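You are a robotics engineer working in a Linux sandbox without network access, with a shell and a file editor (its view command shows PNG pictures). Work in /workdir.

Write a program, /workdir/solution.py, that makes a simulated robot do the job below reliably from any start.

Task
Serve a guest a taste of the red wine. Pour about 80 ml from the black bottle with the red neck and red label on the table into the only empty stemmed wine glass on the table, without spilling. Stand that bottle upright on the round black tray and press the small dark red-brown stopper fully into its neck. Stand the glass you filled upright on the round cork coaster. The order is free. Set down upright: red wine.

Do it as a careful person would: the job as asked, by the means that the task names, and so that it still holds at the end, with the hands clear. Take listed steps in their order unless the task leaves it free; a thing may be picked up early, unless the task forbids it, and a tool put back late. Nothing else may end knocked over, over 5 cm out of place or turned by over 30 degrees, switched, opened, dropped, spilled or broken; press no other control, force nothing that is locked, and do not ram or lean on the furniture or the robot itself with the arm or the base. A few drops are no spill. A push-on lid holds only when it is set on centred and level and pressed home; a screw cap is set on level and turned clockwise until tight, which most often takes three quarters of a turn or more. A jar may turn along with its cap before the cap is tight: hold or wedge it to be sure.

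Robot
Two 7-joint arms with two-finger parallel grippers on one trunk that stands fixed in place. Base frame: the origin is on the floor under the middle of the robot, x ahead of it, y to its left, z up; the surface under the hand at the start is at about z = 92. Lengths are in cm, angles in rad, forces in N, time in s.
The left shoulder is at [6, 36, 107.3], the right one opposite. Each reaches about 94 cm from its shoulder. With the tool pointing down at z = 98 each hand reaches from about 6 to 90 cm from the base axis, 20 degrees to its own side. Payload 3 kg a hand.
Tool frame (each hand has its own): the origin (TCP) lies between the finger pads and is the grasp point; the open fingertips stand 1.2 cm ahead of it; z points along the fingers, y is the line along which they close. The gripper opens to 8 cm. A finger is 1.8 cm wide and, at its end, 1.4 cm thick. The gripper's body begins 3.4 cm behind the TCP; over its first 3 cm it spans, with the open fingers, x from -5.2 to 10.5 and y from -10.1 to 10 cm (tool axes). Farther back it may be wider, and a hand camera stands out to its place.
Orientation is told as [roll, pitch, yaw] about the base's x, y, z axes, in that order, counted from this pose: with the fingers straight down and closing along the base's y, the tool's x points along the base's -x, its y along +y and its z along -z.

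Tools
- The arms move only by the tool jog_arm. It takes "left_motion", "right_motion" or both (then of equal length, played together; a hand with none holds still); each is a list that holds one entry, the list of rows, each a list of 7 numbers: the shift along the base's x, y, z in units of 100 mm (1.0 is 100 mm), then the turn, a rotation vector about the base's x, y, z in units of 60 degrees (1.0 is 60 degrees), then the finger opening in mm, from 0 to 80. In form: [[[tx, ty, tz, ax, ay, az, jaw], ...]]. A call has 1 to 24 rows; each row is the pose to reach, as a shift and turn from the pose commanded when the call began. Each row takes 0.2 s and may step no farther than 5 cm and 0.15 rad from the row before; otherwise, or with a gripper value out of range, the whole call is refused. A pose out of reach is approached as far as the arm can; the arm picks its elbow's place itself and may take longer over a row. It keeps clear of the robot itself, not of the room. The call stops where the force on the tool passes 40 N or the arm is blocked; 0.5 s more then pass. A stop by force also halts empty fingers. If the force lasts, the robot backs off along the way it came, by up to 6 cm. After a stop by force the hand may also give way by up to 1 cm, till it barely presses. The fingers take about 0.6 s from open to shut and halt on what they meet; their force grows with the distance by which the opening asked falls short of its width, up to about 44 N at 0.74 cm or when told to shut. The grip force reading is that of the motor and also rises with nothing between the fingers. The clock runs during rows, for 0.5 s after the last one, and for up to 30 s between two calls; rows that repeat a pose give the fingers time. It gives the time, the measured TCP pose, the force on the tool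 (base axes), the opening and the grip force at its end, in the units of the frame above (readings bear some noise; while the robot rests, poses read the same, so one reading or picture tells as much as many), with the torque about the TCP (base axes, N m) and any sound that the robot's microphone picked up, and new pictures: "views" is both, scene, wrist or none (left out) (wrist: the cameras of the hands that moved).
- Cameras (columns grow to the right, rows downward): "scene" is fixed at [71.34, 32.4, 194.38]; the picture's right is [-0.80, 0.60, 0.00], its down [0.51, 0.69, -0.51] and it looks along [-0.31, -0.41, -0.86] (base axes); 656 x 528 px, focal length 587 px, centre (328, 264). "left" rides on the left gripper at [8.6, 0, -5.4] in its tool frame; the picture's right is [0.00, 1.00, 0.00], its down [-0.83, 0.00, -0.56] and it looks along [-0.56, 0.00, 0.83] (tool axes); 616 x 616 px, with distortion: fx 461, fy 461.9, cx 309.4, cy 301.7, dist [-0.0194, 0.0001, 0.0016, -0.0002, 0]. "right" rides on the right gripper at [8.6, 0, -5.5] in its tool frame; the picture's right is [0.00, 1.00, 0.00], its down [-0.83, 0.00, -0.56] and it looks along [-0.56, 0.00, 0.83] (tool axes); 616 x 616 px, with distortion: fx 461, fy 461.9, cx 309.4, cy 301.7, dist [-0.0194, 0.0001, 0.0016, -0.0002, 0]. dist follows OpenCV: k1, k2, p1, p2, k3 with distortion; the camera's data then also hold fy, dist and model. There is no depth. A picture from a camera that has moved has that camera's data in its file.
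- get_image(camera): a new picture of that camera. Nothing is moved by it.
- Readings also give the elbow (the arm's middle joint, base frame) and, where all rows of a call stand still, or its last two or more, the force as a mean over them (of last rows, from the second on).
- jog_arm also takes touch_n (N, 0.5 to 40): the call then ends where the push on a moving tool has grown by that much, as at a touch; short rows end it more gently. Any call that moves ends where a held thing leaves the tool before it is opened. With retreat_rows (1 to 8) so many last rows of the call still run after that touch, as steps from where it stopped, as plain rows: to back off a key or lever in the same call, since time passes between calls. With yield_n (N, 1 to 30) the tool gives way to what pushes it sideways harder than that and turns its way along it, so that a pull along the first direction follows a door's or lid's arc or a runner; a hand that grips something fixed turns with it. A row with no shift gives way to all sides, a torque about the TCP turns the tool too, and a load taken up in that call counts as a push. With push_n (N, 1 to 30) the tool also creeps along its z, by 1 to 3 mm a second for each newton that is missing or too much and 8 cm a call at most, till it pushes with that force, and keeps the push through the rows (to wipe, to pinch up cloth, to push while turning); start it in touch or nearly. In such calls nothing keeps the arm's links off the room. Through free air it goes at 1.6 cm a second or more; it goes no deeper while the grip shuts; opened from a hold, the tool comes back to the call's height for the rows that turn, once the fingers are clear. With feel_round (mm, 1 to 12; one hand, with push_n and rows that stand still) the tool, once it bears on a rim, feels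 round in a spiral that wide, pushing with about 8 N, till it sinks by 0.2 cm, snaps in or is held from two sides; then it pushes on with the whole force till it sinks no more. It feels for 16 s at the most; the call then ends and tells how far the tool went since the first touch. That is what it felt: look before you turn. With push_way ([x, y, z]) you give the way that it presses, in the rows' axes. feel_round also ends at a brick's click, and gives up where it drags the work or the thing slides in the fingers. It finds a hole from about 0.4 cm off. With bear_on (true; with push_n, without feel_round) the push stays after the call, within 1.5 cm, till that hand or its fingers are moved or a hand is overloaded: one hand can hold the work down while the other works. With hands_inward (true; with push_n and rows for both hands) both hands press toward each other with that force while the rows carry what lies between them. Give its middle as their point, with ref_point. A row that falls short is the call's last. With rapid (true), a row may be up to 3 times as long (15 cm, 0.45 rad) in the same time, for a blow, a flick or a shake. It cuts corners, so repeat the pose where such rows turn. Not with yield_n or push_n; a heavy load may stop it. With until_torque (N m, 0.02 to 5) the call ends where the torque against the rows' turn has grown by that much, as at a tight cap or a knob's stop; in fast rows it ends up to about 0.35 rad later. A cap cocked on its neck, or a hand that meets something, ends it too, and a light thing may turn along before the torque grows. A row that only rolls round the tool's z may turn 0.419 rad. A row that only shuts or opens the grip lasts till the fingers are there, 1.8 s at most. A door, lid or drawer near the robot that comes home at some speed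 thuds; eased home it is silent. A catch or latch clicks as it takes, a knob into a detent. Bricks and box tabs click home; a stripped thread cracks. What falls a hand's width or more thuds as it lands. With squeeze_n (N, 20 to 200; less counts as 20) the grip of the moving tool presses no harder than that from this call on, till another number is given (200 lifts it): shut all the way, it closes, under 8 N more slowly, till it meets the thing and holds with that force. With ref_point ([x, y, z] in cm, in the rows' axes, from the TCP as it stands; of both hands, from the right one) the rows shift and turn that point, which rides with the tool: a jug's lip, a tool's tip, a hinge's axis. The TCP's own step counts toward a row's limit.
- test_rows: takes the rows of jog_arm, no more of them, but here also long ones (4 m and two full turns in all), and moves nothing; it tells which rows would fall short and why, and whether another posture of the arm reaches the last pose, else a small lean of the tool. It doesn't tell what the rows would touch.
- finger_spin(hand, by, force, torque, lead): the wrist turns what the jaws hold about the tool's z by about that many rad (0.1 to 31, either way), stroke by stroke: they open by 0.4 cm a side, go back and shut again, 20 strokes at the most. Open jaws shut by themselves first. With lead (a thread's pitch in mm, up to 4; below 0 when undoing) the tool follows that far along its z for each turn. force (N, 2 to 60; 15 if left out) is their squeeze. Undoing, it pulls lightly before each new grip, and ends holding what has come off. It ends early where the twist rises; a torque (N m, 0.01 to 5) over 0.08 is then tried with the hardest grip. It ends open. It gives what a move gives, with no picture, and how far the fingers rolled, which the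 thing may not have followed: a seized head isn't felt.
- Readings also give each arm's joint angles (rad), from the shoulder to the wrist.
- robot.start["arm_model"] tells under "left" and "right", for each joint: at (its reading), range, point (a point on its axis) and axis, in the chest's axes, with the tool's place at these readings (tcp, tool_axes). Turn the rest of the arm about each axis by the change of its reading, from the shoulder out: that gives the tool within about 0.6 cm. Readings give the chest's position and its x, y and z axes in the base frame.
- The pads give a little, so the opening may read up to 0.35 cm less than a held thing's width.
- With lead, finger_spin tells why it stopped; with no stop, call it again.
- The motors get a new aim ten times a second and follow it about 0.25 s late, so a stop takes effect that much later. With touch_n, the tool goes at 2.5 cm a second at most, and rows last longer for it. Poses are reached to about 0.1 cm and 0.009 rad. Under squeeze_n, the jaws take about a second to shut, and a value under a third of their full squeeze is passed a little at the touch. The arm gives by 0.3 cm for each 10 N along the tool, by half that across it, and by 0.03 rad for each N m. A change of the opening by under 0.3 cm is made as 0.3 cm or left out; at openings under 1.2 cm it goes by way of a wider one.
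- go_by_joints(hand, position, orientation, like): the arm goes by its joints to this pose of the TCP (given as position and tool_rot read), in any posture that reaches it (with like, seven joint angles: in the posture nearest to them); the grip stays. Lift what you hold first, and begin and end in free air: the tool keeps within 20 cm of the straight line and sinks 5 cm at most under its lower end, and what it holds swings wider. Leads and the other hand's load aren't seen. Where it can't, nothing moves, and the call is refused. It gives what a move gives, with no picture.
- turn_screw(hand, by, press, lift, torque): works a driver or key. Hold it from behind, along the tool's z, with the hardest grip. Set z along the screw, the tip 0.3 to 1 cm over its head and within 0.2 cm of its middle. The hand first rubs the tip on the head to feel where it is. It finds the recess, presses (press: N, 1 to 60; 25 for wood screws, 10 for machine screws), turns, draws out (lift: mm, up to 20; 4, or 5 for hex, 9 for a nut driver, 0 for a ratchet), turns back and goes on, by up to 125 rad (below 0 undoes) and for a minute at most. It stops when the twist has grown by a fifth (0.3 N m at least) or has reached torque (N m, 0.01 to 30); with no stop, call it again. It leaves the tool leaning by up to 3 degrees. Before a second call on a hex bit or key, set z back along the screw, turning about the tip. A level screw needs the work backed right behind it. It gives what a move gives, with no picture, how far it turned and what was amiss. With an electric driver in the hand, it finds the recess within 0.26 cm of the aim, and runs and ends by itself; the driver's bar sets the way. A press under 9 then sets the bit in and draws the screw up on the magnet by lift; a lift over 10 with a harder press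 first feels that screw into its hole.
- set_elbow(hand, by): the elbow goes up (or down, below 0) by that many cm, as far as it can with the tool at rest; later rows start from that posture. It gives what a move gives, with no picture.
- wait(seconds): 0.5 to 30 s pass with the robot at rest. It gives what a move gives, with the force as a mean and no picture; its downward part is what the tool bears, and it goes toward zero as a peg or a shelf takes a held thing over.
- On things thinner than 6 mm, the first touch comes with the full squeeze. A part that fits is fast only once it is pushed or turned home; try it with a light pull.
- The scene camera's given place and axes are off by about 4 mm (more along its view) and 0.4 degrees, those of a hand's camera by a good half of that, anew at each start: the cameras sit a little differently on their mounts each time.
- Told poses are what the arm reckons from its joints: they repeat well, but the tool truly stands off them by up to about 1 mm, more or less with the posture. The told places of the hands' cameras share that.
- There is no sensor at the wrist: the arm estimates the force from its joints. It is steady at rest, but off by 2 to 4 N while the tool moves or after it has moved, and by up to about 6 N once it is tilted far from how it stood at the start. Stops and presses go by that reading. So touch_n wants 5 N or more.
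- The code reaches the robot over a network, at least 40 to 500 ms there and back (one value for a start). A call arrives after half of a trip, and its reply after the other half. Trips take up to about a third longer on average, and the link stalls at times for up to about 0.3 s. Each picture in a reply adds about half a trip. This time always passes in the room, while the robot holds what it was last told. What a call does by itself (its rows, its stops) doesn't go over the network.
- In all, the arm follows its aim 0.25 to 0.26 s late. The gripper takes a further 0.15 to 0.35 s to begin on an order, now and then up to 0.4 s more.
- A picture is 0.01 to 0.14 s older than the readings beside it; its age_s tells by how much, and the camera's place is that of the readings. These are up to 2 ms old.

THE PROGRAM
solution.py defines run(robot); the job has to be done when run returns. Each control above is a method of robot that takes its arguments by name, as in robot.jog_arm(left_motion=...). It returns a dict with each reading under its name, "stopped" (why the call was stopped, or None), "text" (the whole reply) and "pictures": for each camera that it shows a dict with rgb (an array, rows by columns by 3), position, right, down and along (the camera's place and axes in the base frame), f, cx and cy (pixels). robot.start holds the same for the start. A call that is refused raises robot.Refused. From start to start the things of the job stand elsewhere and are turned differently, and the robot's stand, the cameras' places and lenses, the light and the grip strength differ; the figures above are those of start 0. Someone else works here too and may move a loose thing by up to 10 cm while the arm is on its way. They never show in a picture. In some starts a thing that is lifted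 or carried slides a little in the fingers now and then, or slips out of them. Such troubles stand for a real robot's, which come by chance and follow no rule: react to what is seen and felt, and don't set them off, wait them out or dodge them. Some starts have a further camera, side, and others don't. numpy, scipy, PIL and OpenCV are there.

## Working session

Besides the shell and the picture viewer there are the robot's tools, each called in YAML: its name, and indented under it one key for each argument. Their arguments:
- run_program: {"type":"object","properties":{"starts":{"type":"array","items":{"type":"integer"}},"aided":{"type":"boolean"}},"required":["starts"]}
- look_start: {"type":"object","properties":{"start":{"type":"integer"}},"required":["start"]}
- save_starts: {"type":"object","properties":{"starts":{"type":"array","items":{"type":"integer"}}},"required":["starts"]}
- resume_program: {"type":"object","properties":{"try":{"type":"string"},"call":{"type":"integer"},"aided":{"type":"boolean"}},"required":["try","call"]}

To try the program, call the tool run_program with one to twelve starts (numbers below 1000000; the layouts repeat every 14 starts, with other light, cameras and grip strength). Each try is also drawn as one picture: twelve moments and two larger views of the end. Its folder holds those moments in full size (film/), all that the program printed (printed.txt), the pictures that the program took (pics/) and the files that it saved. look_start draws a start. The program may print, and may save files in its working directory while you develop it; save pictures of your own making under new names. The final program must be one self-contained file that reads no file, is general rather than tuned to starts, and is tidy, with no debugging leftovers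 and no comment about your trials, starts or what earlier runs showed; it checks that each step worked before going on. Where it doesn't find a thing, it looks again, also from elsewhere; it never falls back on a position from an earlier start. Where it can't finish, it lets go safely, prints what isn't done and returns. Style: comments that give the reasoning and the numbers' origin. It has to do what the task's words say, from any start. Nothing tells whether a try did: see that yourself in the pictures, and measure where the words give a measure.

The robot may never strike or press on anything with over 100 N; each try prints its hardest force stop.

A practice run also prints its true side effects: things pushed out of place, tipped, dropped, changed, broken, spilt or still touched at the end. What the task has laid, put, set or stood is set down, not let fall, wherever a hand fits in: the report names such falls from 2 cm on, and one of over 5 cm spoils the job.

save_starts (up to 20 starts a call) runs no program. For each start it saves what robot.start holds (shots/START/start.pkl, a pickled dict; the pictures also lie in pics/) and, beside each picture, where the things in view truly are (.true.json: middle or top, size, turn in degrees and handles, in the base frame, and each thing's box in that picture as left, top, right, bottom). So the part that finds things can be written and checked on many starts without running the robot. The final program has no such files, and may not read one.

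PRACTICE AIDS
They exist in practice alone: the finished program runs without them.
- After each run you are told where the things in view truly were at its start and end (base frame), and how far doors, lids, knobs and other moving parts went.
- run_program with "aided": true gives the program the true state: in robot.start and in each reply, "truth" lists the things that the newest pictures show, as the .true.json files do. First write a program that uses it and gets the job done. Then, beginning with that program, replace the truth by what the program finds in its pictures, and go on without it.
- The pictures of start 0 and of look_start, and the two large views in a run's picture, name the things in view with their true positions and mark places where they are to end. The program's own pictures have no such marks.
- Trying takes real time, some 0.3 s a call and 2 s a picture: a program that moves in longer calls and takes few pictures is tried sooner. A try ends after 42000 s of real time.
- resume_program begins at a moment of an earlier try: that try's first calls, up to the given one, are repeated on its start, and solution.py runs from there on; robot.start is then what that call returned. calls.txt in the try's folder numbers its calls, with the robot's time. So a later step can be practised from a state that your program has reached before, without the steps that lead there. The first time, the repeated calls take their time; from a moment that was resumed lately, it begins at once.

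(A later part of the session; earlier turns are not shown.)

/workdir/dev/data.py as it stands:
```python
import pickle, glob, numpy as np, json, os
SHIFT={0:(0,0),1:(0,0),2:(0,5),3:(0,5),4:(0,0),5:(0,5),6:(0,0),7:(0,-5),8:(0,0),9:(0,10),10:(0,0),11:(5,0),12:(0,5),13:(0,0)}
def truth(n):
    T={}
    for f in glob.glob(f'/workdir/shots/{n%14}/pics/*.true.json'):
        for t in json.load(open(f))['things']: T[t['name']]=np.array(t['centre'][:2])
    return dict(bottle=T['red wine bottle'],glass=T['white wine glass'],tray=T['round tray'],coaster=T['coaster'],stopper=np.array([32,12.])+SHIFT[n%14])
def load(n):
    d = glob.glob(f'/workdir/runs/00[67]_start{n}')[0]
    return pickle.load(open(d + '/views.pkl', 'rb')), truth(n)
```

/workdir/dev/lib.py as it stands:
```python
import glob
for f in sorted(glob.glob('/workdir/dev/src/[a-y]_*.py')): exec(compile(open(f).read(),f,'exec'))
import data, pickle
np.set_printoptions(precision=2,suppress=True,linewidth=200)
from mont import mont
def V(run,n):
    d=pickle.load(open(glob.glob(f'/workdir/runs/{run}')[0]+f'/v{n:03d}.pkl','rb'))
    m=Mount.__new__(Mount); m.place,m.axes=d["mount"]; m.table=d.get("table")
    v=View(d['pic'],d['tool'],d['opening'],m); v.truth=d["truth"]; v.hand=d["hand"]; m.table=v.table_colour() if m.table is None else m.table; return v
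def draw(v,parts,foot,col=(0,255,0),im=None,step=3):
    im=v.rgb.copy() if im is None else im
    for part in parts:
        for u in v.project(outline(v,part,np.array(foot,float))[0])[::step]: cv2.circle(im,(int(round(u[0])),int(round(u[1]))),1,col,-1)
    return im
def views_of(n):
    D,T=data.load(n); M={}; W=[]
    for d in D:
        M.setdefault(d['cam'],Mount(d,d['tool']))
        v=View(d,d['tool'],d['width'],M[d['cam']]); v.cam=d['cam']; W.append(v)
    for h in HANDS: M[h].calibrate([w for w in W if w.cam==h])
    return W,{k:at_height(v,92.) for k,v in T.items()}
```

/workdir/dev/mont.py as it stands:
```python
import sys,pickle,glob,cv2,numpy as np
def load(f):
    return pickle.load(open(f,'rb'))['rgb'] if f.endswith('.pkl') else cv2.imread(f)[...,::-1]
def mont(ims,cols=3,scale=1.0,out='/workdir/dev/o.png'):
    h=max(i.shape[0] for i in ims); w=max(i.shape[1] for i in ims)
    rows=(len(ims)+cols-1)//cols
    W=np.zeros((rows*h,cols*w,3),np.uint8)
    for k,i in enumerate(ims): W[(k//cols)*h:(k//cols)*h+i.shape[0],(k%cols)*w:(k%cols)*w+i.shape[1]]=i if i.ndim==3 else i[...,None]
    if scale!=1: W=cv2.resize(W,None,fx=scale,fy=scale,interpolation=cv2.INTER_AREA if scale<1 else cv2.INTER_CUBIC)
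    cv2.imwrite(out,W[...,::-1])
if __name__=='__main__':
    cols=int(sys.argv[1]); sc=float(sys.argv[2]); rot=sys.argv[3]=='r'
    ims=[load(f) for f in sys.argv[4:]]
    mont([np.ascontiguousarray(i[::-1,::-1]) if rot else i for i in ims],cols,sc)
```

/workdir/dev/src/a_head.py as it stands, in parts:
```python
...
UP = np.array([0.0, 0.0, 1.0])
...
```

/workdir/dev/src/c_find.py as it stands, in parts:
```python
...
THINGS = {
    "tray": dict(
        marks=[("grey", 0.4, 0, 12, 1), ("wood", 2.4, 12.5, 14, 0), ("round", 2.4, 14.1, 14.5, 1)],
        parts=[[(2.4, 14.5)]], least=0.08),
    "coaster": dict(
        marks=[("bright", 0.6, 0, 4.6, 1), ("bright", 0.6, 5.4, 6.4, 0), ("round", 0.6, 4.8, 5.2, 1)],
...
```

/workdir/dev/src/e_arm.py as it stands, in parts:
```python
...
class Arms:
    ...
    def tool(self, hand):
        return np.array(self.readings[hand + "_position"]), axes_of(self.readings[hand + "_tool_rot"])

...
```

run_program:
  starts: [4,14,15,16,17,19,20,21,22,23,25,26]
  aided: true

```text
start 4: the program ran to its end; ended at 422 s after 233 calls; force stops 0; side effects: none; picture: runs/018_start4/film.png
truly, at the start (base frame, cm): red wine bottle middle [75.7, -30.0, 108.6], turned 93.0 degrees; white wine glass middle [66.1, -11.9, 102.6], turned -97.0 degrees; round tray middle [52.1, 13.6, 93.2], turned -7.0 degrees; coaster middle [32.8, -25.3, 92.3], turned 139.0 degrees
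truly, at the end (base frame, cm): red wine bottle middle [52.5, 13.8, 109.0], turned 164.0 degrees; white wine glass middle [32.8, -25.6, 103.2], turned -85.0 degrees; round tray middle [52.1, 13.6, 93.2], turned -7.0 degrees; coaster middle [32.8, -25.3, 92.3], turned 139.0 degrees; red wine stopper middle [52.5, 13.8, 125.6], turned -39.0 degrees; jar lid middle [51.2, 43.3, 98.1], turned -96.0 degrees
Trouble: the left hand lost its hold.
Not done: pouring 80 ml (the glass holds 0 ml).

start 14: the program ran to its end; ended at 577 s after 286 calls; force stops 0; side effects: none; picture: runs/018_start14/film.png
truly, at the start (base frame, cm): red wine bottle middle [71.6, -8.0, 108.6], turned -160.0 degrees; white wine glass middle [73.3, 3.6, 102.6], turned -91.0 degrees; round tray middle [50.3, 2.2, 93.2], turned -88.0 degrees; coaster middle [27.5, -27.7, 92.3], turned 16.0 degrees
truly, at the end (base frame, cm): red wine bottle middle [49.0, -3.9, 109.0], turned -149.0 degrees; white wine glass middle [51.5, 9.7, 103.0], turned -96.0 degrees; round tray middle [50.3, 2.2, 93.2], turned -88.0 degrees; coaster middle [27.5, -27.7, 92.3], turned 16.0 degrees; red wine stopper middle [33.9, 12.0, 93.4], turned -91.0 degrees
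Trouble: the bottle slid 4.3 cm through the fingers.
Trouble: the left hand lost its hold.
Trouble: the left hand lost its hold.
Trouble: the stopper wasn't found.
Trouble: the stopper isn't to be seen under the hand.
Trouble: the bottle wasn't found.
Trouble: the stopper wasn't found.
Trouble: the stopper isn't to be seen under the hand.
Not done: pouring 80 ml (the glass holds 0 ml).
Not done: pressing the stopper in.
Not done: standing the glass on the coaster.

start 15: the program ran to its end; ended at 354 s after 204 calls; force stops 0; side effects: none; picture: runs/018_start15/film.png
truly, at the start (base frame, cm): red wine bottle middle [69.3, -14.4, 108.6], turned 117.0 degrees; white wine glass middle [75.7, 21.6, 102.6], turned 25.0 degrees; round tray middle [53.2, 8.0, 93.2], turned -90.0 degrees; coaster middle [32.8, -33.7, 92.3], turned 66.0 degrees
truly, at the end (base frame, cm): red wine bottle middle [53.1, 8.2, 109.0], turned 142.0 degrees; white wine glass middle [32.9, -34.0, 103.2], turned -4.0 degrees; round tray middle [53.2, 8.0, 93.2], turned -90.0 degrees; coaster middle [32.8, -33.7, 92.3], turned 65.0 degrees; red wine stopper middle [53.1, 8.2, 125.6], turned -78.0 degrees
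Not done: pouring 80 ml (the glass holds 0 ml).

start 16: the program ran to its end; ended at 365 s after 209 calls; force stops 0; side effects: none; picture: runs/018_start16/film.png
truly, at the start (base frame, cm): red wine bottle middle [72.9, -25.3, 108.6], turned 119.0 degrees; white wine glass middle [75.1, 23.5, 102.6], turned -114.0 degrees; round tray middle [53.3, 13.0, 93.2], turned -90.0 degrees; coaster middle [31.5, -9.4, 92.3], turned 16.0 degrees; dark chocolate middle [52.1, -19.9, 93.3], turned 109.0 degrees; dark chocolate middle [50.9, -22.9, 93.3], turned -157.0 degrees; dark chocolate middle [55.1, -21.1, 93.3], turned 23.0 degrees; dark chocolate middle [53.9, -24.1, 93.3], turned -66.0 degrees; small dish middle [53.0, -22.0, 93.0], turned -90.0 degrees
truly, at the end (base frame, cm): red wine bottle middle [53.2, 12.9, 109.0], turned 156.0 degrees; white wine glass middle [31.6, -9.4, 103.2], turned -120.0 degrees; round tray middle [53.2, 13.0, 93.2], turned -90.0 degrees; coaster middle [31.5, -9.4, 92.3], turned 16.0 degrees; red wine stopper middle [53.2, 12.9, 125.6], turned -83.0 degrees
solution.py:77: RuntimeWarning: invalid value encountered in arcsin
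  dip = -np.degrees(np.arcsin(axes[2, 2]))
Not done: pouring 80 ml (the glass holds 0 ml).

start 17: the program ran to its end; ended at 351 s after 225 calls; force stops 0; side effects: none; picture: runs/018_start17/film.png
truly, at the start (base frame, cm): red wine bottle middle [79.3, -27.3, 108.6], turned 174.0 degrees; white wine glass middle [75.5, 8.1, 102.6], turned -151.0 degrees; round tray middle [53.2, 13.0, 93.2], turned -90.0 degrees; coaster middle [32.0, -29.7, 92.3], turned -23.0 degrees; red wine stopper middle [32.0, 17.0, 93.7], turned -90.0 degrees
truly, at the end (base frame, cm): red wine bottle middle [53.3, 13.0, 109.0], turned -119.0 degrees; white wine glass middle [32.0, -29.8, 103.2], turned -152.0 degrees; round tray middle [53.3, 13.0, 93.2], turned -90.0 degrees; coaster middle [32.0, -29.7, 92.3], turned -23.0 degrees; red wine stopper middle [53.3, 13.0, 125.6], turned -83.0 degrees
Not done: pouring 80 ml (the glass holds 0 ml).

start 19: the program ran to its end; ended at 406 s after 205 calls; force stops 0; side effects: none; picture: runs/018_start19/film.png
truly, at the start (base frame, cm): red wine bottle middle [86.4, -24.0, 108.6], turned 18.0 degrees; white wine glass middle [76.3, 19.1, 102.6], turned -9.0 degrees; round tray middle [53.3, 13.0, 93.2], turned -90.0 degrees; coaster middle [29.8, 5.0, 92.3], turned -130.0 degrees
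truly, at the end (base frame, cm): red wine bottle middle [53.2, 12.8, 109.0], turned 71.0 degrees; white wine glass middle [29.8, 5.0, 103.2], turned 12.0 degrees; round tray middle [53.2, 13.0, 93.2], turned -90.0 degrees; coaster middle [29.8, 5.0, 92.3], turned -130.0 degrees; red wine stopper middle [53.2, 12.8, 125.6], turned -83.0 degrees
Not done: pouring 80 ml (the glass holds 0 ml).

start 20: the program ran to its end; ended at 330 s after 209 calls; force stops 0; side effects: none; picture: runs/018_start20/film.png
truly, at the start (base frame, cm): red wine bottle middle [66.5, -16.3, 108.6], turned -115.0 degrees; white wine glass middle [74.1, 15.4, 102.6], turned 90.0 degrees; round tray middle [53.3, 8.0, 93.2], turned -90.0 degrees; coaster middle [25.7, -5.0, 92.3], turned -57.0 degrees
truly, at the end (base frame, cm): red wine bottle middle [53.3, 7.9, 109.0], turned -91.0 degrees; white wine glass middle [26.0, -5.0, 103.2], turned 73.0 degrees; round tray middle [53.3, 8.0, 93.2], turned -90.0 degrees; coaster middle [25.7, -5.0, 92.3], turned -57.0 degrees; red wine stopper middle [53.3, 7.9, 125.6], turned -80.0 degrees
Not done: pouring 80 ml (the glass holds 0 ml).

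start 21: the program ran to its end; ended at 607 s after 343 calls; force stops 0; side effects: none; picture: runs/018_start21/film.png
truly, at the start (base frame, cm): red wine bottle middle [86.1, -34.3, 108.6], turned -3.0 degrees; white wine glass middle [63.9, -18.6, 102.6], turned -98.0 degrees; round tray middle [61.6, 7.7, 93.2], turned -92.0 degrees; coaster middle [37.1, -27.6, 92.3], turned -89.0 degrees; red wine stopper middle [32.0, 7.0, 93.7], turned -90.0 degrees; spittoon middle [57.0, -51.0, 100.3], turned -100.0 degrees
truly, at the end (base frame, cm): red wine bottle middle [61.4, 7.7, 109.0], turned 37.0 degrees; white wine glass middle [37.1, -27.6, 103.2], turned -44.0 degrees; round tray middle [61.6, 7.7, 93.2], turned -92.0 degrees; coaster middle [37.1, -27.6, 92.3], turned -89.0 degrees; red wine stopper middle [61.4, 7.7, 125.6], turned -70.0 degrees; jar lid middle [51.2, 38.3, 98.1], turned -96.0 degrees
Trouble: the left hand lost its hold.
Trouble: the bottle wasn't found.
Trouble: the left hand lost its hold.
Trouble: the left hand lost its hold.
Trouble: the bottle wasn't found.
Trouble: the left hand lost its hold.
Not done: pouring 80 ml (the glass holds 0 ml).

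start 22: the program ran to its end; ended at 693 s after 380 calls; force stops 0; side effects: none; picture: runs/018_start22/film.png
truly, at the start (base frame, cm): red wine bottle middle [72.4, -19.7, 108.6], turned 147.0 degrees; white wine glass middle [74.0, 0.4, 102.6], turned -90.0 degrees; round tray middle [52.7, 1.9, 93.2], turned -177.0 degrees; coaster middle [26.9, -30.2, 92.3], turned 35.0 degrees; red wine stopper middle [32.0, 12.0, 93.7], turned -90.0 degrees
truly, at the end (base frame, cm): red wine bottle middle [52.0, -4.1, 109.0], turned 169.0 degrees; white wine glass middle [27.0, -30.2, 103.2], turned -69.0 degrees; round tray middle [52.7, 1.9, 93.2], turned -177.0 degrees; coaster middle [26.9, -30.2, 92.3], turned 35.0 degrees; red wine stopper middle [52.0, -4.1, 125.6], turned -86.0 degrees
Trouble: the bottle slid 3.9 cm through the fingers.
While letting go, the bottle met nothing to stand on.
Trouble: the bottle slid 3.3 cm through the fingers.
While letting go, the bottle met nothing to stand on.
Trouble: the glass wasn't found.
Trouble: the glass wasn't found.
Trouble: the bottle slid 2.8 cm through the fingers.
Trouble: the bottle wasn't found.
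Trouble: the glass wasn't found.
Trouble: the glass wasn't found.
Not done: pouring 80 ml (the glass holds 0 ml).

start 23: the program ran to its end; ended at 409 s after 250 calls; force stops 1, the hardest at 40 N; side effects: none; picture: runs/018_start23/film.png
truly, at the start (base frame, cm): red wine bottle middle [85.0, -11.7, 108.6], turned 113.0 degrees; white wine glass middle [77.7, 14.5, 102.6], turned -5.0 degrees; round tray middle [55.3, 20.0, 93.2], turned 94.0 degrees; coaster middle [30.2, 4.6, 92.3], turned -132.0 degrees; dark chocolate middle [52.1, -14.9, 93.3], turned 109.0 degrees; dark chocolate middle [50.9, -17.9, 93.3], turned -157.0 degrees; dark chocolate middle [55.1, -16.1, 93.3], turned 23.0 degrees; spittoon middle [57.0, -36.0, 100.3], turned -100.0 degrees; dark chocolate middle [53.9, -19.1, 93.3], turned -66.0 degrees; small dish middle [53.0, -17.0, 93.0], turned -90.0 degrees
truly, at the end (base frame, cm): red wine bottle middle [55.1, 20.4, 109.0], turned 146.0 degrees; white wine glass middle [30.2, 4.6, 103.2], turned -10.0 degrees; round tray middle [55.3, 20.0, 93.2], turned 94.0 degrees; coaster middle [30.2, 4.6, 92.3], turned -132.0 degrees; red wine stopper middle [55.1, 20.4, 125.6], turned -85.0 degrees
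Trouble: the left arm was stopped: stopped (right hand): the force on the tool passed its limit at 40 N (the readings are from after the stop); the commanded pose is now the measured one.
Not done: pouring 80 ml (the glass holds 0 ml).

start 25: the program ran to its end; ended at 616 s after 324 calls; force stops 0; side effects: none; picture: runs/018_start25/film.png
truly, at the start (base frame, cm): red wine bottle middle [74.7, -23.2, 108.6], turned 151.0 degrees; white wine glass middle [81.2, 1.8, 102.6], turned -96.0 degrees; round tray middle [57.8, 10.2, 93.2], turned -104.0 degrees; coaster middle [32.0, -33.2, 92.3], turned 31.0 degrees; red wine stopper middle [37.0, 12.0, 93.7], turned -90.0 degrees
truly, at the end (base frame, cm): red wine bottle middle [57.8, 10.3, 109.0], turned -164.0 degrees; white wine glass middle [32.1, -33.4, 103.2], turned -81.0 degrees; round tray middle [57.8, 10.2, 93.2], turned -104.0 degrees; coaster middle [32.0, -33.2, 92.3], turned 31.0 degrees; red wine stopper middle [57.8, 10.3, 125.6], turned -53.0 degrees
Trouble: the bottle slid 3.5 cm through the fingers.
While letting go, the bottle met nothing to stand on.
Trouble: the glass wasn't found.
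Trouble: the glass wasn't found.
Trouble: the glass wasn't found.
Trouble: the glass wasn't found.
Trouble: the glass wasn't found.
Trouble: the glass wasn't found.
Not done: pouring 80 ml (the glass holds 0 ml).

start 26: the program ran to its end; ended at 427 s after 240 calls; force stops 0; side effects: none; picture: runs/018_start26/film.png
truly, at the start (base frame, cm): red wine bottle middle [55.4, -7.1, 108.6], turned 81.0 degrees; white wine glass middle [74.4, 17.9, 102.6], turned 101.0 degrees; round tray middle [51.1, 14.4, 93.2], turned -87.0 degrees; coaster middle [28.1, -17.6, 92.3], turned -154.0 degrees
truly, at the end (base frame, cm): red wine bottle middle [51.1, 14.5, 109.0], turned 97.0 degrees; white wine glass middle [28.1, -18.0, 103.2], turned 78.0 degrees; round tray middle [51.1, 14.4, 93.2], turned -87.0 degrees; coaster middle [28.1, -17.6, 92.3], turned -154.0 degrees; red wine stopper middle [51.1, 14.5, 125.6], turned -83.0 degrees
Trouble: the bottle slid 4.1 cm through the fingers.
While letting go, the bottle met nothing to stand on.
Not done: pouring 80 ml (the glass holds 0 ml).
```

```bash
cd /workdir/runs; for s in 14 21; do echo "=== $s"; grep -B7 -A9 TROUBLE 018_start$s/log.txt | sed -E 's/ q\[[^]]*\]//; s/like\[[^]]*\]//; s/ +/ /g' | cut -c1-150; done
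```

```text
=== 14
 v010 bottle [71.55 -7.99 92. ] score 0.195 err [-0.05 0.01 0. ] 0.0
 63.0 jog_ r [ 67.6 -7.51 121.49] F[-2. 0. -0.] w8.0 
 v011 bottle [71.56 -8.01 92. ] score 0.180 err [-0.04 -0.01 0. ] 0.0
 67.9 jog_ r [ 71.55 -7.97 121.45] F[-2. -0. -1.] w8.0 {'touch_n': 7} 
 70.2 jog_ r [ 71.53 -8. 121.47] F[-2. -1. -1.] w2.98 {'squeeze_n': 200} 
 72.4 jog_ r [ 71.54 -8.07 126.25] F[-3. -2. 2.] w2.72 
 v012 sag [4.3] score 0.473 
TROUBLE the bottle slid 4.3 cm through the fingers
STEP let_go 72.4 wall 23:38:20
 74.5 jog_ r [ 71.59 -7.94 130.01] F[ -3. -2. -14.] w2.72 
 75.5 jog_ r [ 71.61 -7.97 130.34] F[ -3. -0. -11.] w2.72 
 76.7 jog_ r [ 71.54 -8.03 128.25] F[ -3. 1. -11.] w2.72 
 79.4 jog_ r [ 71.61 -8.05 126.23] F[-3. 1. -6.] w2.72 {'touch_n': 10} stopped in row 9 (right hand): the force on the tool changed by as much as was 
 82.7 jog_ r [ 71.55 -8.05 126.23] F[-2. 0. 1.] w8.0 
 84.3 jog_ r [ 64.66 -7.25 126.27] F[-2. -0. -0.] w8.0 
 85.9 jog_ r [ 64.61 -7.18 137.97] F[-2. 0. -1.] w8.0 
 87.1 jog_ r [ 64.59 -7.19 137.98] F[-2. -0. -1.] w8.0 
--
 185.0 jog_ l [ 73.12 3.78 126.46] F[-1. -2. -1.] w8.0 
 v029 glass [73.29 3.6 92. ] score 0.033 err [-0.01 -0. 0. ] 0.0
 188.9 jog_ l [ 73.28 3.71 117.04] F[ 0. 0. -1.] w8.0 
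 v030 glass [73.27 3.63 92. ] score 0.027 err [-0.03 0.03 0. ] 0.0
 194.1 jog_ l [ 73.28 3.62 112.45] F[ 1. 0. -2.] w8.0 {'touch_n': 7} 
 195.9 jog_ l [ 73.29 3.62 112.47] F[ 1. 1. -2.] w7.52 {'squeeze_n': 25} 
 197.9 jog_ l [ 73.25 3.55 116.83] F[ 0. -0. -2.] w6.94 stopped in row 7 (left hand): the held thing left the tool; the commanded pose is now the meas
TROUBLE the left hand lost its hold
STEP let_go 199.3 wall 23:41:11
 200.5 jog_ r [ 24.79 -71.31 138.04] F[ 1. -0. -1.] w8.0 
 202.3 jog_ l [ 73.24 3.56 116.84] F[ 0. -0. -2.] w8.0 
 204.7 jog_ l [ 69.68 5.33 137.97] F[ 1. -1. -0.] w8.0 
STEP survey 204.7 wall 23:41:16
 207.0 swing2 l ok [ 44.96 18.09 140. 0. 70. 180. ] 
 210.5 swing2 r ok [ 44.96 -27.91 140. 0. 70. 180. ] 
 212.6 swing2 r ok [ 64.96 -31.91 140. 0. 54. 180. ] 
 215.9 swing2 r ok [ 24.77 -71.32 138. -62. 60. 180. ] 
--
 374.1 jog_ l [ 31.81 11.97 101.74] F[2. 1. 0.] w8.0 
 v056 stopper [31.94 12.03 92. ] score 0.273 err [-0.06 0.03 0. ] 0.0
 380.2 jog_ l [32.02 12.03 94.72] F[ 1. -1. 0.] w8.0 {'touch_n': 7} 
 382.2 jog_ l [32.01 12.03 94.73] F[ 1. -2. 0.] w3.14 {'squeeze_n': 200} 
 384.4 jog_ l [31.88 12.08 99.28] F[ 2. -2. 1.] w3.14 
 v057 sag [-0.04] score 0.421 
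 386.4 jog_ l [ 31.88 12.07 103.16] F[-2. -2. -2.] w0.0 stopped in row 4 (left hand): the held thing left the tool; the commanded pose is now the meas
TROUBLE the left hand lost its hold
STEP let_go 387.7 wall 23:48:08
 388.9 jog_ r [ 24.77 -71.33 138.03] F[ 0. -2. 0.] w8.0 
 390.9 jog_ l [ 31.89 12.07 103.14] F[-1. -2. -2.] w8.0 
 394.2 jog_ l [ 31.87 12.06 138.04] F[ 1. -2. -1.] w8.0 
STEP survey 394.2 wall 23:48:22
 399.8 swing2 l ok [ 51.2 27. 140. 0. 70. 180. ] 
 403.4 swing2 r ok [ 51.2 -19. 140. 0. 70. 180. ] 
 405.6 swing2 r ok [ 71.2 -23. 140. 0. 54. 180. ] 
 409.2 swing2 r ok [ 24.77 -71.32 138. -62. 60. 180. ] 
 410.9 swing2 l ok [ 71.2 27. 140. 0. 54. 180. ] 
 413.7 swing2 l ok [ 67.2 3. 140. -20. 54. 180. ] 
 v062 tray [50.23 2.11 92. ] score 0.352 err [-0.07 -0.09 0. ] 0.0
 v062 coaster [ 27.33 -27.89 92. ] score 0.213 err [-0.17 -0.19 0. ] 0.0
 v062 stopper [35.87 12.55 92. ] score 0.027 NOT FOUND err [ 3.97 0.55 -4.5 ] 0.0
TROUBLE the stopper wasn't found
STEP let_go 413.7 wall 23:49:14
 420.4 jog_ r [ 24.82 -71.32 138.02] F[-1. -2. -0.] w8.0 
 422.4 jog_ l [ 67.2 3.04 139.98] F[-1. -1. -1.] w8.0 
STEP survey 422.4 wall 23:49:31
 424.8 swing2 l ok [ 40.36 26.05 140. 0. 70. 180. ] 
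 428.7 swing2 r ok [ 40.36 -19.95 140. 0. 70. 180. ] 
 430.9 swing2 r ok [ 60.36 -23.95 140. 0. 54. 180. ] 
 434.4 swing2 r ok [ 24.77 -71.32 138. -62. 60. 180. ] 
 436.3 swing2 l ok [ 60.36 26.05 140. 0. 54. 180. ] 
--
STEP stopper 438.6 wall 23:50:19
 453.6 swing2 l ok [ 35.03 11.97 138. 0. 90. 39.62] 
 v068 stopper [33.26 11.85 92. ] score 0.102 err [-0.64 -0.15 0.8 ] 67.0
 458.8 jog_ l [ 33.28 11.86 114.82] F[ 0. -2. 2.] w8.0 
 v069 stopper [33.3 12.22 92. ] score 0.069 err [-0.6 0.22 0.8 ] 67.0
 463.2 jog_ l [ 33.3 12.27 101.68] F[ 1. -2. -0.] w8.0 
 v070 stopper [33.35 12.51 92. ] score 0.029 NOT FOUND err [-0.55 0.51 0.8 ] 67.0
TROUBLE the stopper isn't to be seen under the hand
STEP let_go 464.5 wall 23:51:19
 466.5 jog_ r [ 24.78 -71.32 138.02] F[ 0. -3. 2.] w8.0 
 467.7 jog_ l [ 33.28 12.24 101.63] F[ 1. -1. -1.] w8.0 
 471.1 jog_ l [ 33.33 12.22 138.01] F[-1. -0. -2.] w8.0 
STEP survey 471.1 wall 23:51:33
 475.8 swing2 l ok [ 48.05 18.36 140. 0. 70. 180. ] 
 479.3 swing2 r ok [ 48.05 -27.64 140. 0. 70. 180. ] 
 481.5 swing2 r ok [ 68.05 -31.64 140. 0. 54. 180. ] 
 484.7 swing2 r ok [ 24.77 -71.32 138. -62. 60. 180. ] 
 486.5 swing2 l ok [ 68.05 18.36 140. 0. 54. 180. ] 
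 489.5 swing2 l ok [ 64.05 -5.64 140. -20. 54. 180. ] 
 v075 tray [50.2 2.26 92. ] score 0.335 err [-0.1 0.06 0. ] 0.0
 v075 coaster [ 27.31 -27.72 92. ] score 0.216 err [-0.19 -0.02 0. ] 0.0
 v075 stopper [36.35 12.19 92. ] score 0.070 err [2.45 0.19 0.8 ] 67.0
 v075 bottle [80.77 -7.68 92. ] score 0.006 NOT FOUND err [31.77 -3.78 -0.4 ] 0.0
TROUBLE the bottle wasn't found
STEP let_go 489.5 wall 23:52:19
 498.4 jog_ r [ 24.76 -71.32 137.99] F[ 1. -2. 1.] w8.0 
 500.4 jog_ l [ 64.05 -5.61 140.02] F[ 1. -1. -3.] w8.0 
STEP survey 500.4 wall 23:52:40
 502.7 swing2 l ok [ 49. 29.2 140. 0. 70. 180. ] 
 506.4 swing2 r ok [ 49. -16.8 140. 0. 70. 180. ] 
 508.7 swing2 r ok [ 69. -20.8 140. 0. 54. 180. ] 
 512.2 swing2 r ok [ 24.77 -71.32 138. -62. 60. 180. ] 
 513.9 swing2 l ok [ 69. 29.2 140. 0. 54. 180. ] 
 516.7 swing2 l ok [ 65. 5.2 140. -20. 54. 180. ] 
 v080 tray [50.18 2.09 92. ] score 0.341 err [-0.12 -0.11 0. ] 0.0
 v080 coaster [ 27.25 -27.84 92. ] score 0.214 err [-0.25 -0.14 0. ] 0.0
 v080 stopper [36.34 11.59 92. ] score 0.038 NOT FOUND err [ 2.44 -0.41 0.8 ] 67.0
TROUBLE the stopper wasn't found
STEP let_go 516.7 wall 23:53:24
 523.4 jog_ r [ 24.78 -71.28 138. ] F[-1. -2. 0.] w8.0 
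 525.4 jog_ l [ 64.99 5.17 140.02] F[-1. -1. -2.] w8.0 
STEP survey 525.4 wall 23:53:42
 527.5 swing2 l ok [ 40.09 22.96 140. 0. 70. 180. ] 
 531.3 swing2 r ok [ 40.09 -23.04 140. 0. 70. 180. ] 
 533.5 swing2 r ok [ 60.09 -27.04 140. 0. 54. 180. ] 
 537.0 swing2 r ok [ 24.77 -71.32 138. -62. 60. 180. ] 
 539.4 swing2 l ok [ 60.09 22.96 140. 0. 54. 180. ] 
--
STEP stopper 542.5 wall 23:54:30
 559.1 swing2 l ok [ 35.09 11.89 138. 0. 90. 24.66] 
 v086 stopper [33.22 11.88 92. ] score 0.099 err [-0.68 -0.12 0.8 ] 67.0
 564.2 jog_ l [ 33.24 11.83 114.8 ] F[-1. -2. 0.] w8.0 
 v087 stopper [33.35 12.04 92. ] score 0.068 err [-0.55 0.04 0.8 ] 67.0
 568.5 jog_ l [ 33.3 12.06 101.65] F[-0. -2. -0.] w8.0 
 v088 stopper [33.31 12.53 92. ] score 0.035 NOT FOUND err [-0.59 0.53 0.8 ] 67.0
TROUBLE the stopper isn't to be seen under the hand
STEP let_go 569.8 wall 23:55:30
 571.9 jog_ r [ 24.76 -71.33 138.04] F[-1. -0. -1.] w8.0 
 573.1 jog_ l [ 33.31 12.04 101.69] F[ 0. -2. -0.] w8.0 
 576.5 jog_ l [ 33.34 12.08 138.04] F[ 1. -0. -2.] w8.0 
=== 21
 198.7 jog_ l [ 31.77 6.95 114.78] F[-1. -0. 2.] w8.0 
 v035 stopper [31.93 6.96 92. ] score 0.299 err [-0.07 -0.04 0. ] 0.0
 202.1 jog_ l [ 31.87 6.95 101.66] F[-0. 0. 1.] w8.0 
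 v036 stopper [32. 6.97 92. ] score 0.196 err [-0. -0.03 0. ] 0.0
 207.4 jog_ l [32.05 6.99 94.79] F[-1. -0. 2.] w8.0 {'touch_n': 7} 
 209.3 jog_ l [32.05 6.99 94.8 ] F[-1. -0. 2.] w3.14 {'squeeze_n': 200} 
 210.7 jog_ l [31.97 7.01 98.08] F[-2. -1. -1.] w0.0 stopped in row 5 (left hand): the held thing left the tool; the commanded pose is now the measure
TROUBLE the left hand lost its hold
STEP let_go 211.8 wall 23:43:58
 212.8 jog_ r [ 24.8 -71.34 138.02] F[ 0. -1. -1.] w8.0 
 214.4 jog_ l [31.98 7. 98.05] F[-2. -1. -1.] w8.0 
 217.7 jog_ l [ 31.97 7.01 138.05] F[-2. 0. 0.] w8.0 
STEP survey 217.7 wall 23:44:11
 222.7 swing2 l ok [ 42.14 28.6 140. 0. 70. 180. ] 
 226.0 swing2 r ok [ 42.14 -17.4 140. 0. 70. 180. ] 
 227.6 swing2 r ok [ 62.14 -21.4 140. 0. 54. 180. ] 
 230.5 swing2 r ok [ 24.78 -71.33 138. -62. 60. 180. ] 
 232.0 swing2 l ok [ 62.14 28.6 140. 0. 54. 180. ] 
 234.2 swing2 l ok [ 58.14 4.6 140. -20. 54. 180. ] 
 v041 tray [61.66 7.82 92. ] score 0.370 err [0.06 0.12 0. ] 0.0
 v041 coaster [ 37.03 -27.56 92. ] score 0.407 err [-0.07 0.04 0. ] 0.0
 v041 stopper [32.05 7.09 92. ] score 0.367 err [0.05 0.09 0. ] 0.0
 v041 bottle [ 80.36 -16.07 92. ] score 0.004 NOT FOUND err [ 20.36 -17.87 -0.4 ] 0.0
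TROUBLE the bottle wasn't found
STEP let_go 234.2 wall 23:44:59
 242.2 jog_ r [ 24.8 -71.34 138.01] F[ 0. -1. 1.] w8.0 
 243.9 jog_ l [ 58.14 4.64 140. ] F[-1. -1. 0.] w8.0 
STEP survey 243.9 wall 23:45:19
 245.3 swing2 l ok [ 44.96 18.09 140. 0. 70. 180. ] 
 248.2 swing2 r ok [ 44.96 -27.91 140. 0. 70. 180. ] 
 250.0 swing2 r ok [ 64.96 -31.91 140. 0. 54. 180. ] 
 252.7 swing2 r ok [ 24.78 -71.33 138. -62. 60. 180. ] 
 254.1 swing2 l ok [ 64.96 18.09 140. 0. 54. 180. ] 
--
 275.1 jog_ l [ 31.78 6.97 114.75] F[-2. -1. 1.] w8.0 
 v048 stopper [31.95 6.95 92. ] score 0.291 err [-0.05 -0.05 0. ] 0.0
 278.5 jog_ l [ 31.9 6.92 101.79] F[-1. 0. 1.] w8.0 
 v049 stopper [32.04 6.95 92. ] score 0.201 err [ 0.04 -0.05 0. ] 0.0
 283.8 jog_ l [32.07 6.97 94.79] F[-1. -0. 2.] w8.0 {'touch_n': 7} 
 285.8 jog_ l [32.07 6.97 94.79] F[-1. 0. 2.] w3.19 {'squeeze_n': 200} 
 287.8 jog_ l [32.05 6.94 99.25] F[-2. 0. -2.] w0.0 stopped in row 7 (left hand): the held thing left the tool; the commanded pose is now the measured
TROUBLE the left hand lost its hold
STEP let_go 288.9 wall 23:47:24
 289.9 jog_ r [ 24.78 -71.34 137.96] F[-0. -0. 0.] w8.0 
 291.6 jog_ l [32.05 6.94 99.23] F[-2. 0. -2.] w8.0 
 294.8 jog_ l [ 32.04 6.96 138.02] F[-1. 1. -2.] w8.0 
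STEP survey 294.8 wall 23:47:37
 299.5 swing2 l ok [ 51.2 27. 140. 0. 70. 180. ] 
 302.6 swing2 r ok [ 51.2 -19. 140. 0. 70. 180. ] 
 304.1 swing2 r ok [ 71.2 -23. 140. 0. 54. 180. ] 
 307.0 swing2 r ok [ 24.78 -71.33 138. -62. 60. 180. ] 
--
 330.1 jog_ l [ 31.68 6.95 114.83] F[-2. 0. 1.] w8.0 
 v056 stopper [31.96 6.97 92. ] score 0.291 err [-0.04 -0.03 0. ] 0.0
 333.5 jog_ l [ 31.99 6.99 101.69] F[-1. 1. 1.] w8.0 
 v057 stopper [32.05 6.96 92. ] score 0.204 err [ 0.05 -0.04 0. ] 0.0
 338.7 jog_ l [32.09 6.97 94.77] F[-1. 1. 1.] w8.0 {'touch_n': 7} 
 340.5 jog_ l [32.08 6.97 94.78] F[-1. 1. 1.] w3.14 {'squeeze_n': 200} 
 342.1 jog_ l [32.03 6.94 98.81] F[-1. 1. -1.] w0.0 stopped in row 6 (left hand): the held thing left the tool; the commanded pose is now the measured
TROUBLE the left hand lost its hold
STEP let_go 343.2 wall 23:49:42
 344.1 jog_ r [ 24.79 -71.32 137.98] F[ 0. -1. 0.] w8.0 
 345.9 jog_ l [32.03 6.96 98.79] F[-1. 1. -1.] w7.99 
 349.3 jog_ l [ 32.02 6.92 137.98] F[-1. 1. -3.] w7.99 
STEP survey 349.3 wall 23:49:55
 353.9 swing2 l ok [ 40.36 26.05 140. 0. 70. 180. ] 
 357.0 swing2 r ok [ 40.36 -19.95 140. 0. 70. 180. ] 
 358.6 swing2 r ok [ 60.36 -23.95 140. 0. 54. 180. ] 
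 361.5 swing2 r ok [ 24.78 -71.33 138. -62. 60. 180. ] 
 363.0 swing2 l ok [ 60.36 26.05 140. 0. 54. 180. ] 
 365.3 swing2 l ok [ 56.36 2.05 140. -20. 54. 180. ] 
 v062 tray [61.65 7.82 92. ] score 0.354 err [0.05 0.12 0. ] 0.0
 v062 coaster [ 36.99 -27.52 92. ] score 0.417 err [-0.11 0.08 0. ] 0.0
 v062 stopper [32.04 7.07 92. ] score 0.378 err [0.04 0.07 0. ] 0.0
 v062 bottle [ 79.79 -16.78 92. ] score 0.004 NOT FOUND err [ 19.79 -18.58 -0.4 ] 0.0
TROUBLE the bottle wasn't found
STEP let_go 365.3 wall 23:50:39
 373.0 jog_ r [ 24.82 -71.35 137.99] F[ 1. -0. -2.] w8.0 
 374.7 jog_ l [ 56.31 2.01 139.99] F[-0. 1. 2.] w7.99 
STEP survey 374.7 wall 23:50:58
 376.1 swing2 l ok [ 48.05 18.36 140. 0. 70. 180. ] 
 378.9 swing2 r ok [ 48.05 -27.64 140. 0. 70. 180. ] 
 381.3 swing2 r ok [ 68.05 -31.64 140. 0. 54. 180. ] 
 384.1 swing2 r ok [ 24.78 -71.33 138. -62. 60. 180. ] 
 385.6 swing2 l ok [ 68.05 18.36 140. 0. 54. 180. ] 
--
 v070 stopper [31.97 6.97 92. ] score 0.228 err [-0.03 -0.03 0. ] 0.0
 417.0 jog_ l [31.99 6.96 94.82] F[-1. 2. 1.] w7.99 {'touch_n': 7} 
 418.8 jog_ l [31.99 6.96 94.83] F[-1. 2. 1.] w3.19 {'squeeze_n': 200} 
 420.8 jog_ l [31.96 7. 99.26] F[ 0. 0. -2.] w3.19 
 v071 sag [0.03] score 0.566 
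 425.1 jog_ l [ 31.98 7. 132.03] F[-1. 0. -2.] w3.19 
 426.3 jog_ l [ 34.54 5.87 131.98] F[-2. 0. -0.] w0.0 stopped in row 4 (left hand): the held thing left the tool; the commanded pose is now the measur
TROUBLE the left hand lost its hold
STEP let_go 427.4 wall 23:53:07
 428.4 jog_ r [ 24.69 -71.33 138.03] F[-1. 0. 0.] w8.0 
 430.0 jog_ l [ 34.53 5.87 132. ] F[-2. 0. -0.] w8.0 
 431.1 jog_ l [ 34.5 5.84 138.03] F[-1. 2. -2.] w8.0 
STEP survey 431.1 wall 23:53:15
 436.5 swing2 l ok [ 49. 29.2 140. 0. 70. 180. ] 
 440.4 swing2 r ok [ 49. -16.8 140. 0. 70. 180. ] 
 442.0 swing2 r ok [ 69. -20.8 140. 0. 54. 180. ] 
 445.0 swing2 r ok [ 24.78 -71.33 138. -62. 60. 180. ] 
```

```bash
cd /workdir/runs; f(){ sed -E 's/like\[[^]]*\]//; s/ +/ /g' | cut -c1-170; }; echo == 23; grep -B14 -A12 TROUBLE 018_start23/log.txt | f; echo == 22;  grep -B4 -A11 "TROUBLE the bottle slid" 018_start22/log.txt | sed -E 's/ q\[[^]]*\]//' | f; echo == 4; grep -B5 TROUBLE 018_start4/log.txt | f; for d in 018*; do echo $d $(grep -E " slide| dry" $d/log.txt | sed -E 's/v[0-9]+ //; s/score//; s/ +/ /g' ); done
```

```text
== 23
 v053 sag [0.03] score 0.361 
 319.7 jog_ r [ 55.13 14.28 124.11] q[ 0.7 0.1 0.1 1.9 -1.7 0.6 -1.3] F[ 2. 1. -12.] w2.97 
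 v054 tray [55.05 20.13 92. ] score 0.327 err [-0.25 0.13 0. ] 0.0
 322.7 jog_ r [ 55.01 20.12 124. ] q[ 0.9 0.2 0.1 1.7 -1.6 0.6 -1.3] F[ 1. 0. -11.] w2.97 
 v055 tray [55.05 20.13 92. ] score 0.235 err [-0.25 0.13 0. ] 0.0
 326.7 jog_ r [ 55.05 20.17 121.93] q[ 0.9 0.2 0.1 1.7 -1.7 0.6 -1.3] F[ 1. 1. -6.] w2.97 {'touch_n': 10} stopped in row 10 (right hand): the force on the tool changed by
 329.6 jog_ r [ 54.97 20.07 121.93] q[ 0.8 0.2 0.1 1.7 -1.7 0.6 -1.3] F[1. 1. 1.] w7.97 
 331.0 jog_ r [ 48.45 17.93 121.98] q[ 0.9 0. 0.1 1.9 -1.7 0.6 -1.2] F[3. 1. 1.] w7.97 
 332.8 jog_ r [ 48.5 17.81 137.97] q[ 0.9 -0. 0.1 1.7 -1.3 0.6 -1.7] F[ 3. -1. -2.] w7.97 
 v056 tray [55.03 20.15 92. ] score 0.275 err [-0.27 0.15 0. ] 0.0
 v056 bottle [54.98 20.45 92.4 ] score 0.234 err [-0.12 0.05 0. ] 0.0
 334.6 swing0 l ok [ 38.87 27.97 138.04 -93.35 89.63 318.52] q[ 0.2 -0.5 0. 1.8 0. 1.9 -0.7] 
 335.6 swing0 l ok [ 34.86 24.99 138.03 -102.73 89.72 317.61] q[ 0.3 -0.6 -0. 1.8 0. 1.9 -0.7] 
 335.6 swing1 l ok [ 34.86 24.99 138.03 -102.73 89.72 317.61] q[ 0.3 -0.6 -0. 1.8 0. 1.9 -0.7] 
TROUBLE the left arm was stopped: stopped (right hand): the force on the tool passed its limit at 40 N (the readings are from after the stop); the commanded pose is now t
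STEP let_go 336.9 wall 23:48:47
 337.9 jog_ r [ 48.38 17.79 137.76] q[ 0.9 -0. 0.1 1.7 -1.4 0.6 -1.6] F[1. 1. 1.] w7.97 
 338.9 jog_ l [ 29.23 22.38 138.37] q[ 0.5 -0.7 0. 1.9 0. 2. -0.7] F[ 0. -0. 3.] w7.99 
STEP survey 338.9 wall 23:48:48
 338.9 swing0 l REFUSED [ 32.74 23.29 138.78 -22.47 84.75 75.34] q[ 0.5 -0.7 0. 1.9 0. 2. -0.7] 
 338.9 swing1 l REFUSED [ 36.07 24.67 139.19 -11.75 79.87 113.28] q[ 0.5 -0.7 0. 1.9 0. 2. -0.7] 
 338.9 swing2 l REFUSED [ 42.14 28.6 140. 0. 70. 180. ] q[ 0.5 -0.7 0. 1.9 0. 2. -0.7] 
 343.1 swing2 r ok [ 24.79 -71.31 138. -62. 60. 180. ] q[-1. -0.7 -0.1 2.1 -0.1 1.2 -3.1] 
 346.8 swing2 l ok [ 42.14 28.6 140. 0. 70. 180. ] q[ 0.3 -0.7 -0. 1.9 -0.1 1.5 -2.9] 
 350.2 swing2 r ok [ 42.14 -17.4 140. 0. 70. 180. ] q[ 0.5 -0.5 0.1 1.8 -0.1 1.5 -2.6] 
 351.8 swing2 r ok [ 62.14 -21.4 140. 0. 54. 180. ] q[ 0.3 -0.2 0. 1.7 -0.2 1.1 -2.8] 
 354.8 swing2 r ok [ 24.79 -71.31 138. -62. 60. 180. ] q[-1. -0.7 -0.1 2.1 -0.1 1.2 -3.1] 
== 22
 368.5 jog_ r [ 51.52 -4.04 121.9 ] F[-1. -1. 0.] w8.0 {'touch_n': 7} 
 371.1 jog_ r [ 51.5 -4.04 121.9 ] F[-1. -1. 0.] w2.92 {'squeeze_n': 200} 
 372.6 jog_ r [ 51.6 -4.14 123.95] F[ -1. -2. -11.] w2.92 
 v057 sag [3.88] score 0.353 
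TROUBLE the bottle slid 3.9 cm through the fingers
STEP let_go 372.6 wall 23:50:17
 374.5 jog_ r [ 51.51 -4.07 129.89] F[ -0. -0. -11.] w2.92 
 375.5 jog_ r [ 51.5 -4.08 129.88] F[ 0. -1. -11.] w2.92 
 376.5 jog_ r [ 51.53 -4.09 128.34] F[ 0. -2. -10.] w2.88 
 380.1 jog_ r [ 51.47 -4.05 124.27] F[ 1. -2. -8.] w2.88 {'touch_n': 10} 
 381.8 jog_ r [ 51.59 -4.13 125.42] F[ -0. -0. -11.] w2.88 {'touch_n': 7} 
 383.5 jog_ r [ 51.51 -4.09 125.47] F[ 0. -2. 1.] w8.0 
 385.1 jog_ r [ 44.55 -4.78 125.36] F[ 2. -0. 2.] w8.0 
 386.9 jog_ r [ 44.57 -4.61 138.04] F[ 0. -0. -1.] w8.0 
 388.8 jog_ l [ 44.27 16.87 137.94] F[-1. 1. -0.] w7.97 
STEP survey 388.8 wall 23:50:40
--
 481.4 jog_ r [ 51.82 -4.11 121.84] F[-1. -1. 1.] w8.0 {'touch_n': 7} 
 483.6 jog_ r [ 51.79 -4.08 121.85] F[-2. -0. 1.] w2.92 {'squeeze_n': 200} 
 485.4 jog_ r [ 51.89 -4.02 124.03] F[ 0. -1. -10.] w2.92 
 v076 sag [3.25] score 0.354 
TROUBLE the bottle slid 3.3 cm through the fingers
STEP let_go 485.4 wall 23:52:32
 487.3 jog_ r [ 51.82 -4.08 129.22] F[ -1. -1. -11.] w2.92 
 488.3 jog_ r [ 51.85 -3.99 129.28] F[ -1. -2. -11.] w2.92 
 489.4 jog_ r [ 51.89 -4.07 127.65] F[-1. -3. -8.] w2.92 
 492.9 jog_ r [ 51.78 -4.02 123.71] F[ -1. -1. -10.] w2.92 {'touch_n': 10} 
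 494.5 jog_ r [ 51.84 -4.12 124.75] F[ -1. -2. -11.] w2.92 {'touch_n': 7} 
 496.6 jog_ r [ 51.83 -4.12 124.8 ] F[-1. -0. 2.] w8.0 
 498.2 jog_ r [ 44.85 -4.71 124.73] F[ 0. -1. -1.] w8.0 
 500.0 jog_ r [ 44.93 -4.61 138.04] F[-1. -2. -1.] w8.0 
 501.1 jog_ l [ 44.55 16.77 137.99] F[-0. 1. -0.] w8.0 
STEP survey 501.1 wall 23:52:52
--
 598.8 jog_ r [ 52.04 -4.06 121.93] F[-3. -1. 1.] w8.0 {'touch_n': 7} 
 600.7 jog_ r [ 52.06 -4.07 121.92] F[-1. 0. 1.] w3.0 {'squeeze_n': 200} 
 602.3 jog_ r [ 52.07 -4.06 124.32] F[ 1. -0. 7.] w2.82 
 v096 sag [2.76] score 0.295 
TROUBLE the bottle slid 2.8 cm through the fingers
STEP let_go 602.3 wall 23:54:48
 604.1 jog_ r [ 52.11 -4.12 128.37] F[ -0. -2. -12.] w2.87 
 605.3 jog_ r [ 52.07 -4.01 128.79] F[ 0. -2. -11.] w2.87 
 606.3 jog_ r [ 52.01 -4.12 127.16] F[-1. -1. -9.] w2.87 
 609.5 jog_ r [ 52.13 -4.09 124.3 ] F[-1. 0. -8.] w2.87 {'touch_n': 10} stopped in row 12 (right hand): the force on the tool changed by as much as was asked; the command
 613.0 jog_ r [ 52.09 -4.04 124.33] F[ 0. -0. 1.] w7.96 
 614.5 jog_ r [ 45.28 -2.85 124.28] F[ 0. -1. 2.] w7.96 
 616.3 jog_ r [ 45.21 -2.85 138.03] F[-1. -1. -0.] w7.96 
 617.5 jog_ r [ 45.21 -2.84 137.99] F[-1. -2. 0.] w7.96 
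 618.7 jog_ l [ 44.6 16.73 138.01] F[-1. 2. -0.] w8.0 
STEP survey 618.7 wall 23:55:07
== 4
 225.0 jog_ l [ 32.05 12.07 101.67] q[ 0.7 -0.5 0. 2.8 0. 0.9 0.2] F[-2. 0. -1.] w8.01 
 v036 stopper [32.03 11.98 92. ] score 0.214 err [ 0.03 -0.02 0. ] 0.0
 230.5 jog_ l [31.96 12.02 94.85] q[ 0.7 -0.4 0.1 2.8 0. 0.7 0.2] F[-2. -1. -0.] w8.01 {'touch_n': 7} 
 232.4 jog_ l [31.98 11.97 94.82] q[ 0.7 -0.4 0.1 2.8 0. 0.7 0.2] F[-2. -1. 0.] w3.19 {'squeeze_n': 200} 
 234.6 jog_ l [32.06 12.01 99.26] q[ 0.7 -0.5 0.1 2.8 0. 0.9 0.2] F[-1. 1. -0.] w0.0 stopped in row 7 (left hand): the held thing left the tool; the commanded pose is now
TROUBLE the left hand lost its hold
018_start14 slide [ 0.1 -0.1 -0.15 0. ] 0.291 slide [ 0.1 -0.1 0.15 0. ] 0.305 slide [ 0.4 -0.4 0.45 0.15] 0.311 dry [0.] 0.994 slide [ 0.1 -0.1 -0.15 0. ] 0.288
018_start15 slide [ 0.1 -0.1 -0.15 -0.15] 0.308 slide [ 0.4 -0.4 0.45 0. ] 0.391 slide [ 0.5 -0.5 0.45 0.15] 0.410 dry [0.] 0.984 slide [ 0. -0. -0. -0.15] 0.305
018_start16 slide [ 0.2 -0.2 -0.3 -0.15] 0.305 slide [ 0.4 -0.4 0.45 0.15] 0.503 slide [ 0.4 -0.4 0.45 0.15] 0.443 dry [0.] 0.995 slide [ 0.1 -0.1 -0.15 -0.15] 0.290
018_start17 slide [-0.7 0.7 0.45 -0.15] 0.308 slide [ 0.3 -0.3 0.45 -0.15] 0.286 slide [ 0. -0. 0.15 -0.3 ] 0.260 dry [0.] 1.000 slide [-0.2 0.2 -0.15 -0.3 ] 0.306
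018_start19 slide [ 0.3 -0.3 -0.3 -0.3] 0.295 slide [ 0.4 -0.4 0.3 0. ] 0.450 slide [ 0.4 -0.4 0.3 0. ] 0.447 dry [0.] 0.986 slide [ 0.2 -0.2 -0.3 -0.3] 0.299
018_start20 slide [ 0.3 -0.3 -0.15 -0.3 ] 0.278 slide [ 0.6 -0.6 0.45 0.15] 0.506 slide [ 0.7 -0.7 0.45 0.15] 0.527 dry [0.] 0.990 slide [-0.4 0.4 -0.15 -0.3 ] 0.278
018_start21 slide [-0.5 0.5 0.45 0. ] 0.275 slide [ 0.5 -0.5 -0. -0.3] 0.311 slide [ 0.8 -0.8 0.45 -0.15] 0.275 dry [0.] 0.985 slide [-0.8 0.8 0.45 -0.15] 0.266
018_start22 slide [ 0. -0. -0. 0.] 0.282 slide [ 0.4 -0.4 0.45 0.3 ] 0.459 slide [ 0.4 -0.4 0.45 0.3 ] 0.434 dry [0.] 1.000 slide [-0.1 0.1 0.15 0. ] 0.286
018_start23 slide [ 0.3 -0.3 -0.15 0. ] 0.275 slide [ 0.6 -0.6 0.45 0.3 ] 0.476 slide [ 0.6 -0.6 0.45 0.3 ] 0.484 dry [0.] 0.991 slide [ 0.1 -0.1 0.3 0.15] 0.268
018_start25 slide [-0.4 0.4 0.45 -0.3 ] 0.289 slide [ 0.4 -0.4 0.3 -0.3] 0.407 slide [ 0.5 -0.5 0.45 -0.15] 0.378 dry [0.] 0.998 slide [ 0. -0. -0. -0.45] 0.296
018_start26 slide [ 0.1 -0.1 -0.15 -0.3 ] 0.260 slide [ 0. -0. 0.15 -0.3 ] 0.273 slide [ 0.5 -0.5 0.45 -0.15] 0.289 dry [0.] 1.000 slide [ 0.3 -0.3 -0.45 -0.3 ] 0.252
018_start4 slide [ 0.1 -0.1 -0.15 -0.15] 0.285 slide [ 0.4 -0.4 0.45 0. ] 0.289 slide [ 0.4 -0.4 0.45 0. ] 0.286 dry [0.] 1.000 slide [ 0. -0. -0. -0.15] 0.293
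```

```bash
cd /workdir/dev; cat > t32.py <<'E'
from lib import *
ims=[]
for n in (68,69,70):
    v=V('018_start14',n); ims.append(v.rgb)
for r,n in (('018_start22',57),('018_start22',96),('018_start23',53)):
    v=V(r,n); ims.append(draw(v,THINGS['stoppered bottle']['parts'],v.tool[0]-29.5*UP)); print(v.truth['bottle'],v.tool[0])
mont(ims,3,.75)
E
python3 t32.py
```

```text
[51.5 -4.1 94.4  1. ] [ 51.6   -4.14 123.95]
[51.9 -3.9 92.4  1. ] [ 52.07  -4.06 124.32]
[55.  14.2 94.5  0. ] [ 55.    14.26 123.92]
```

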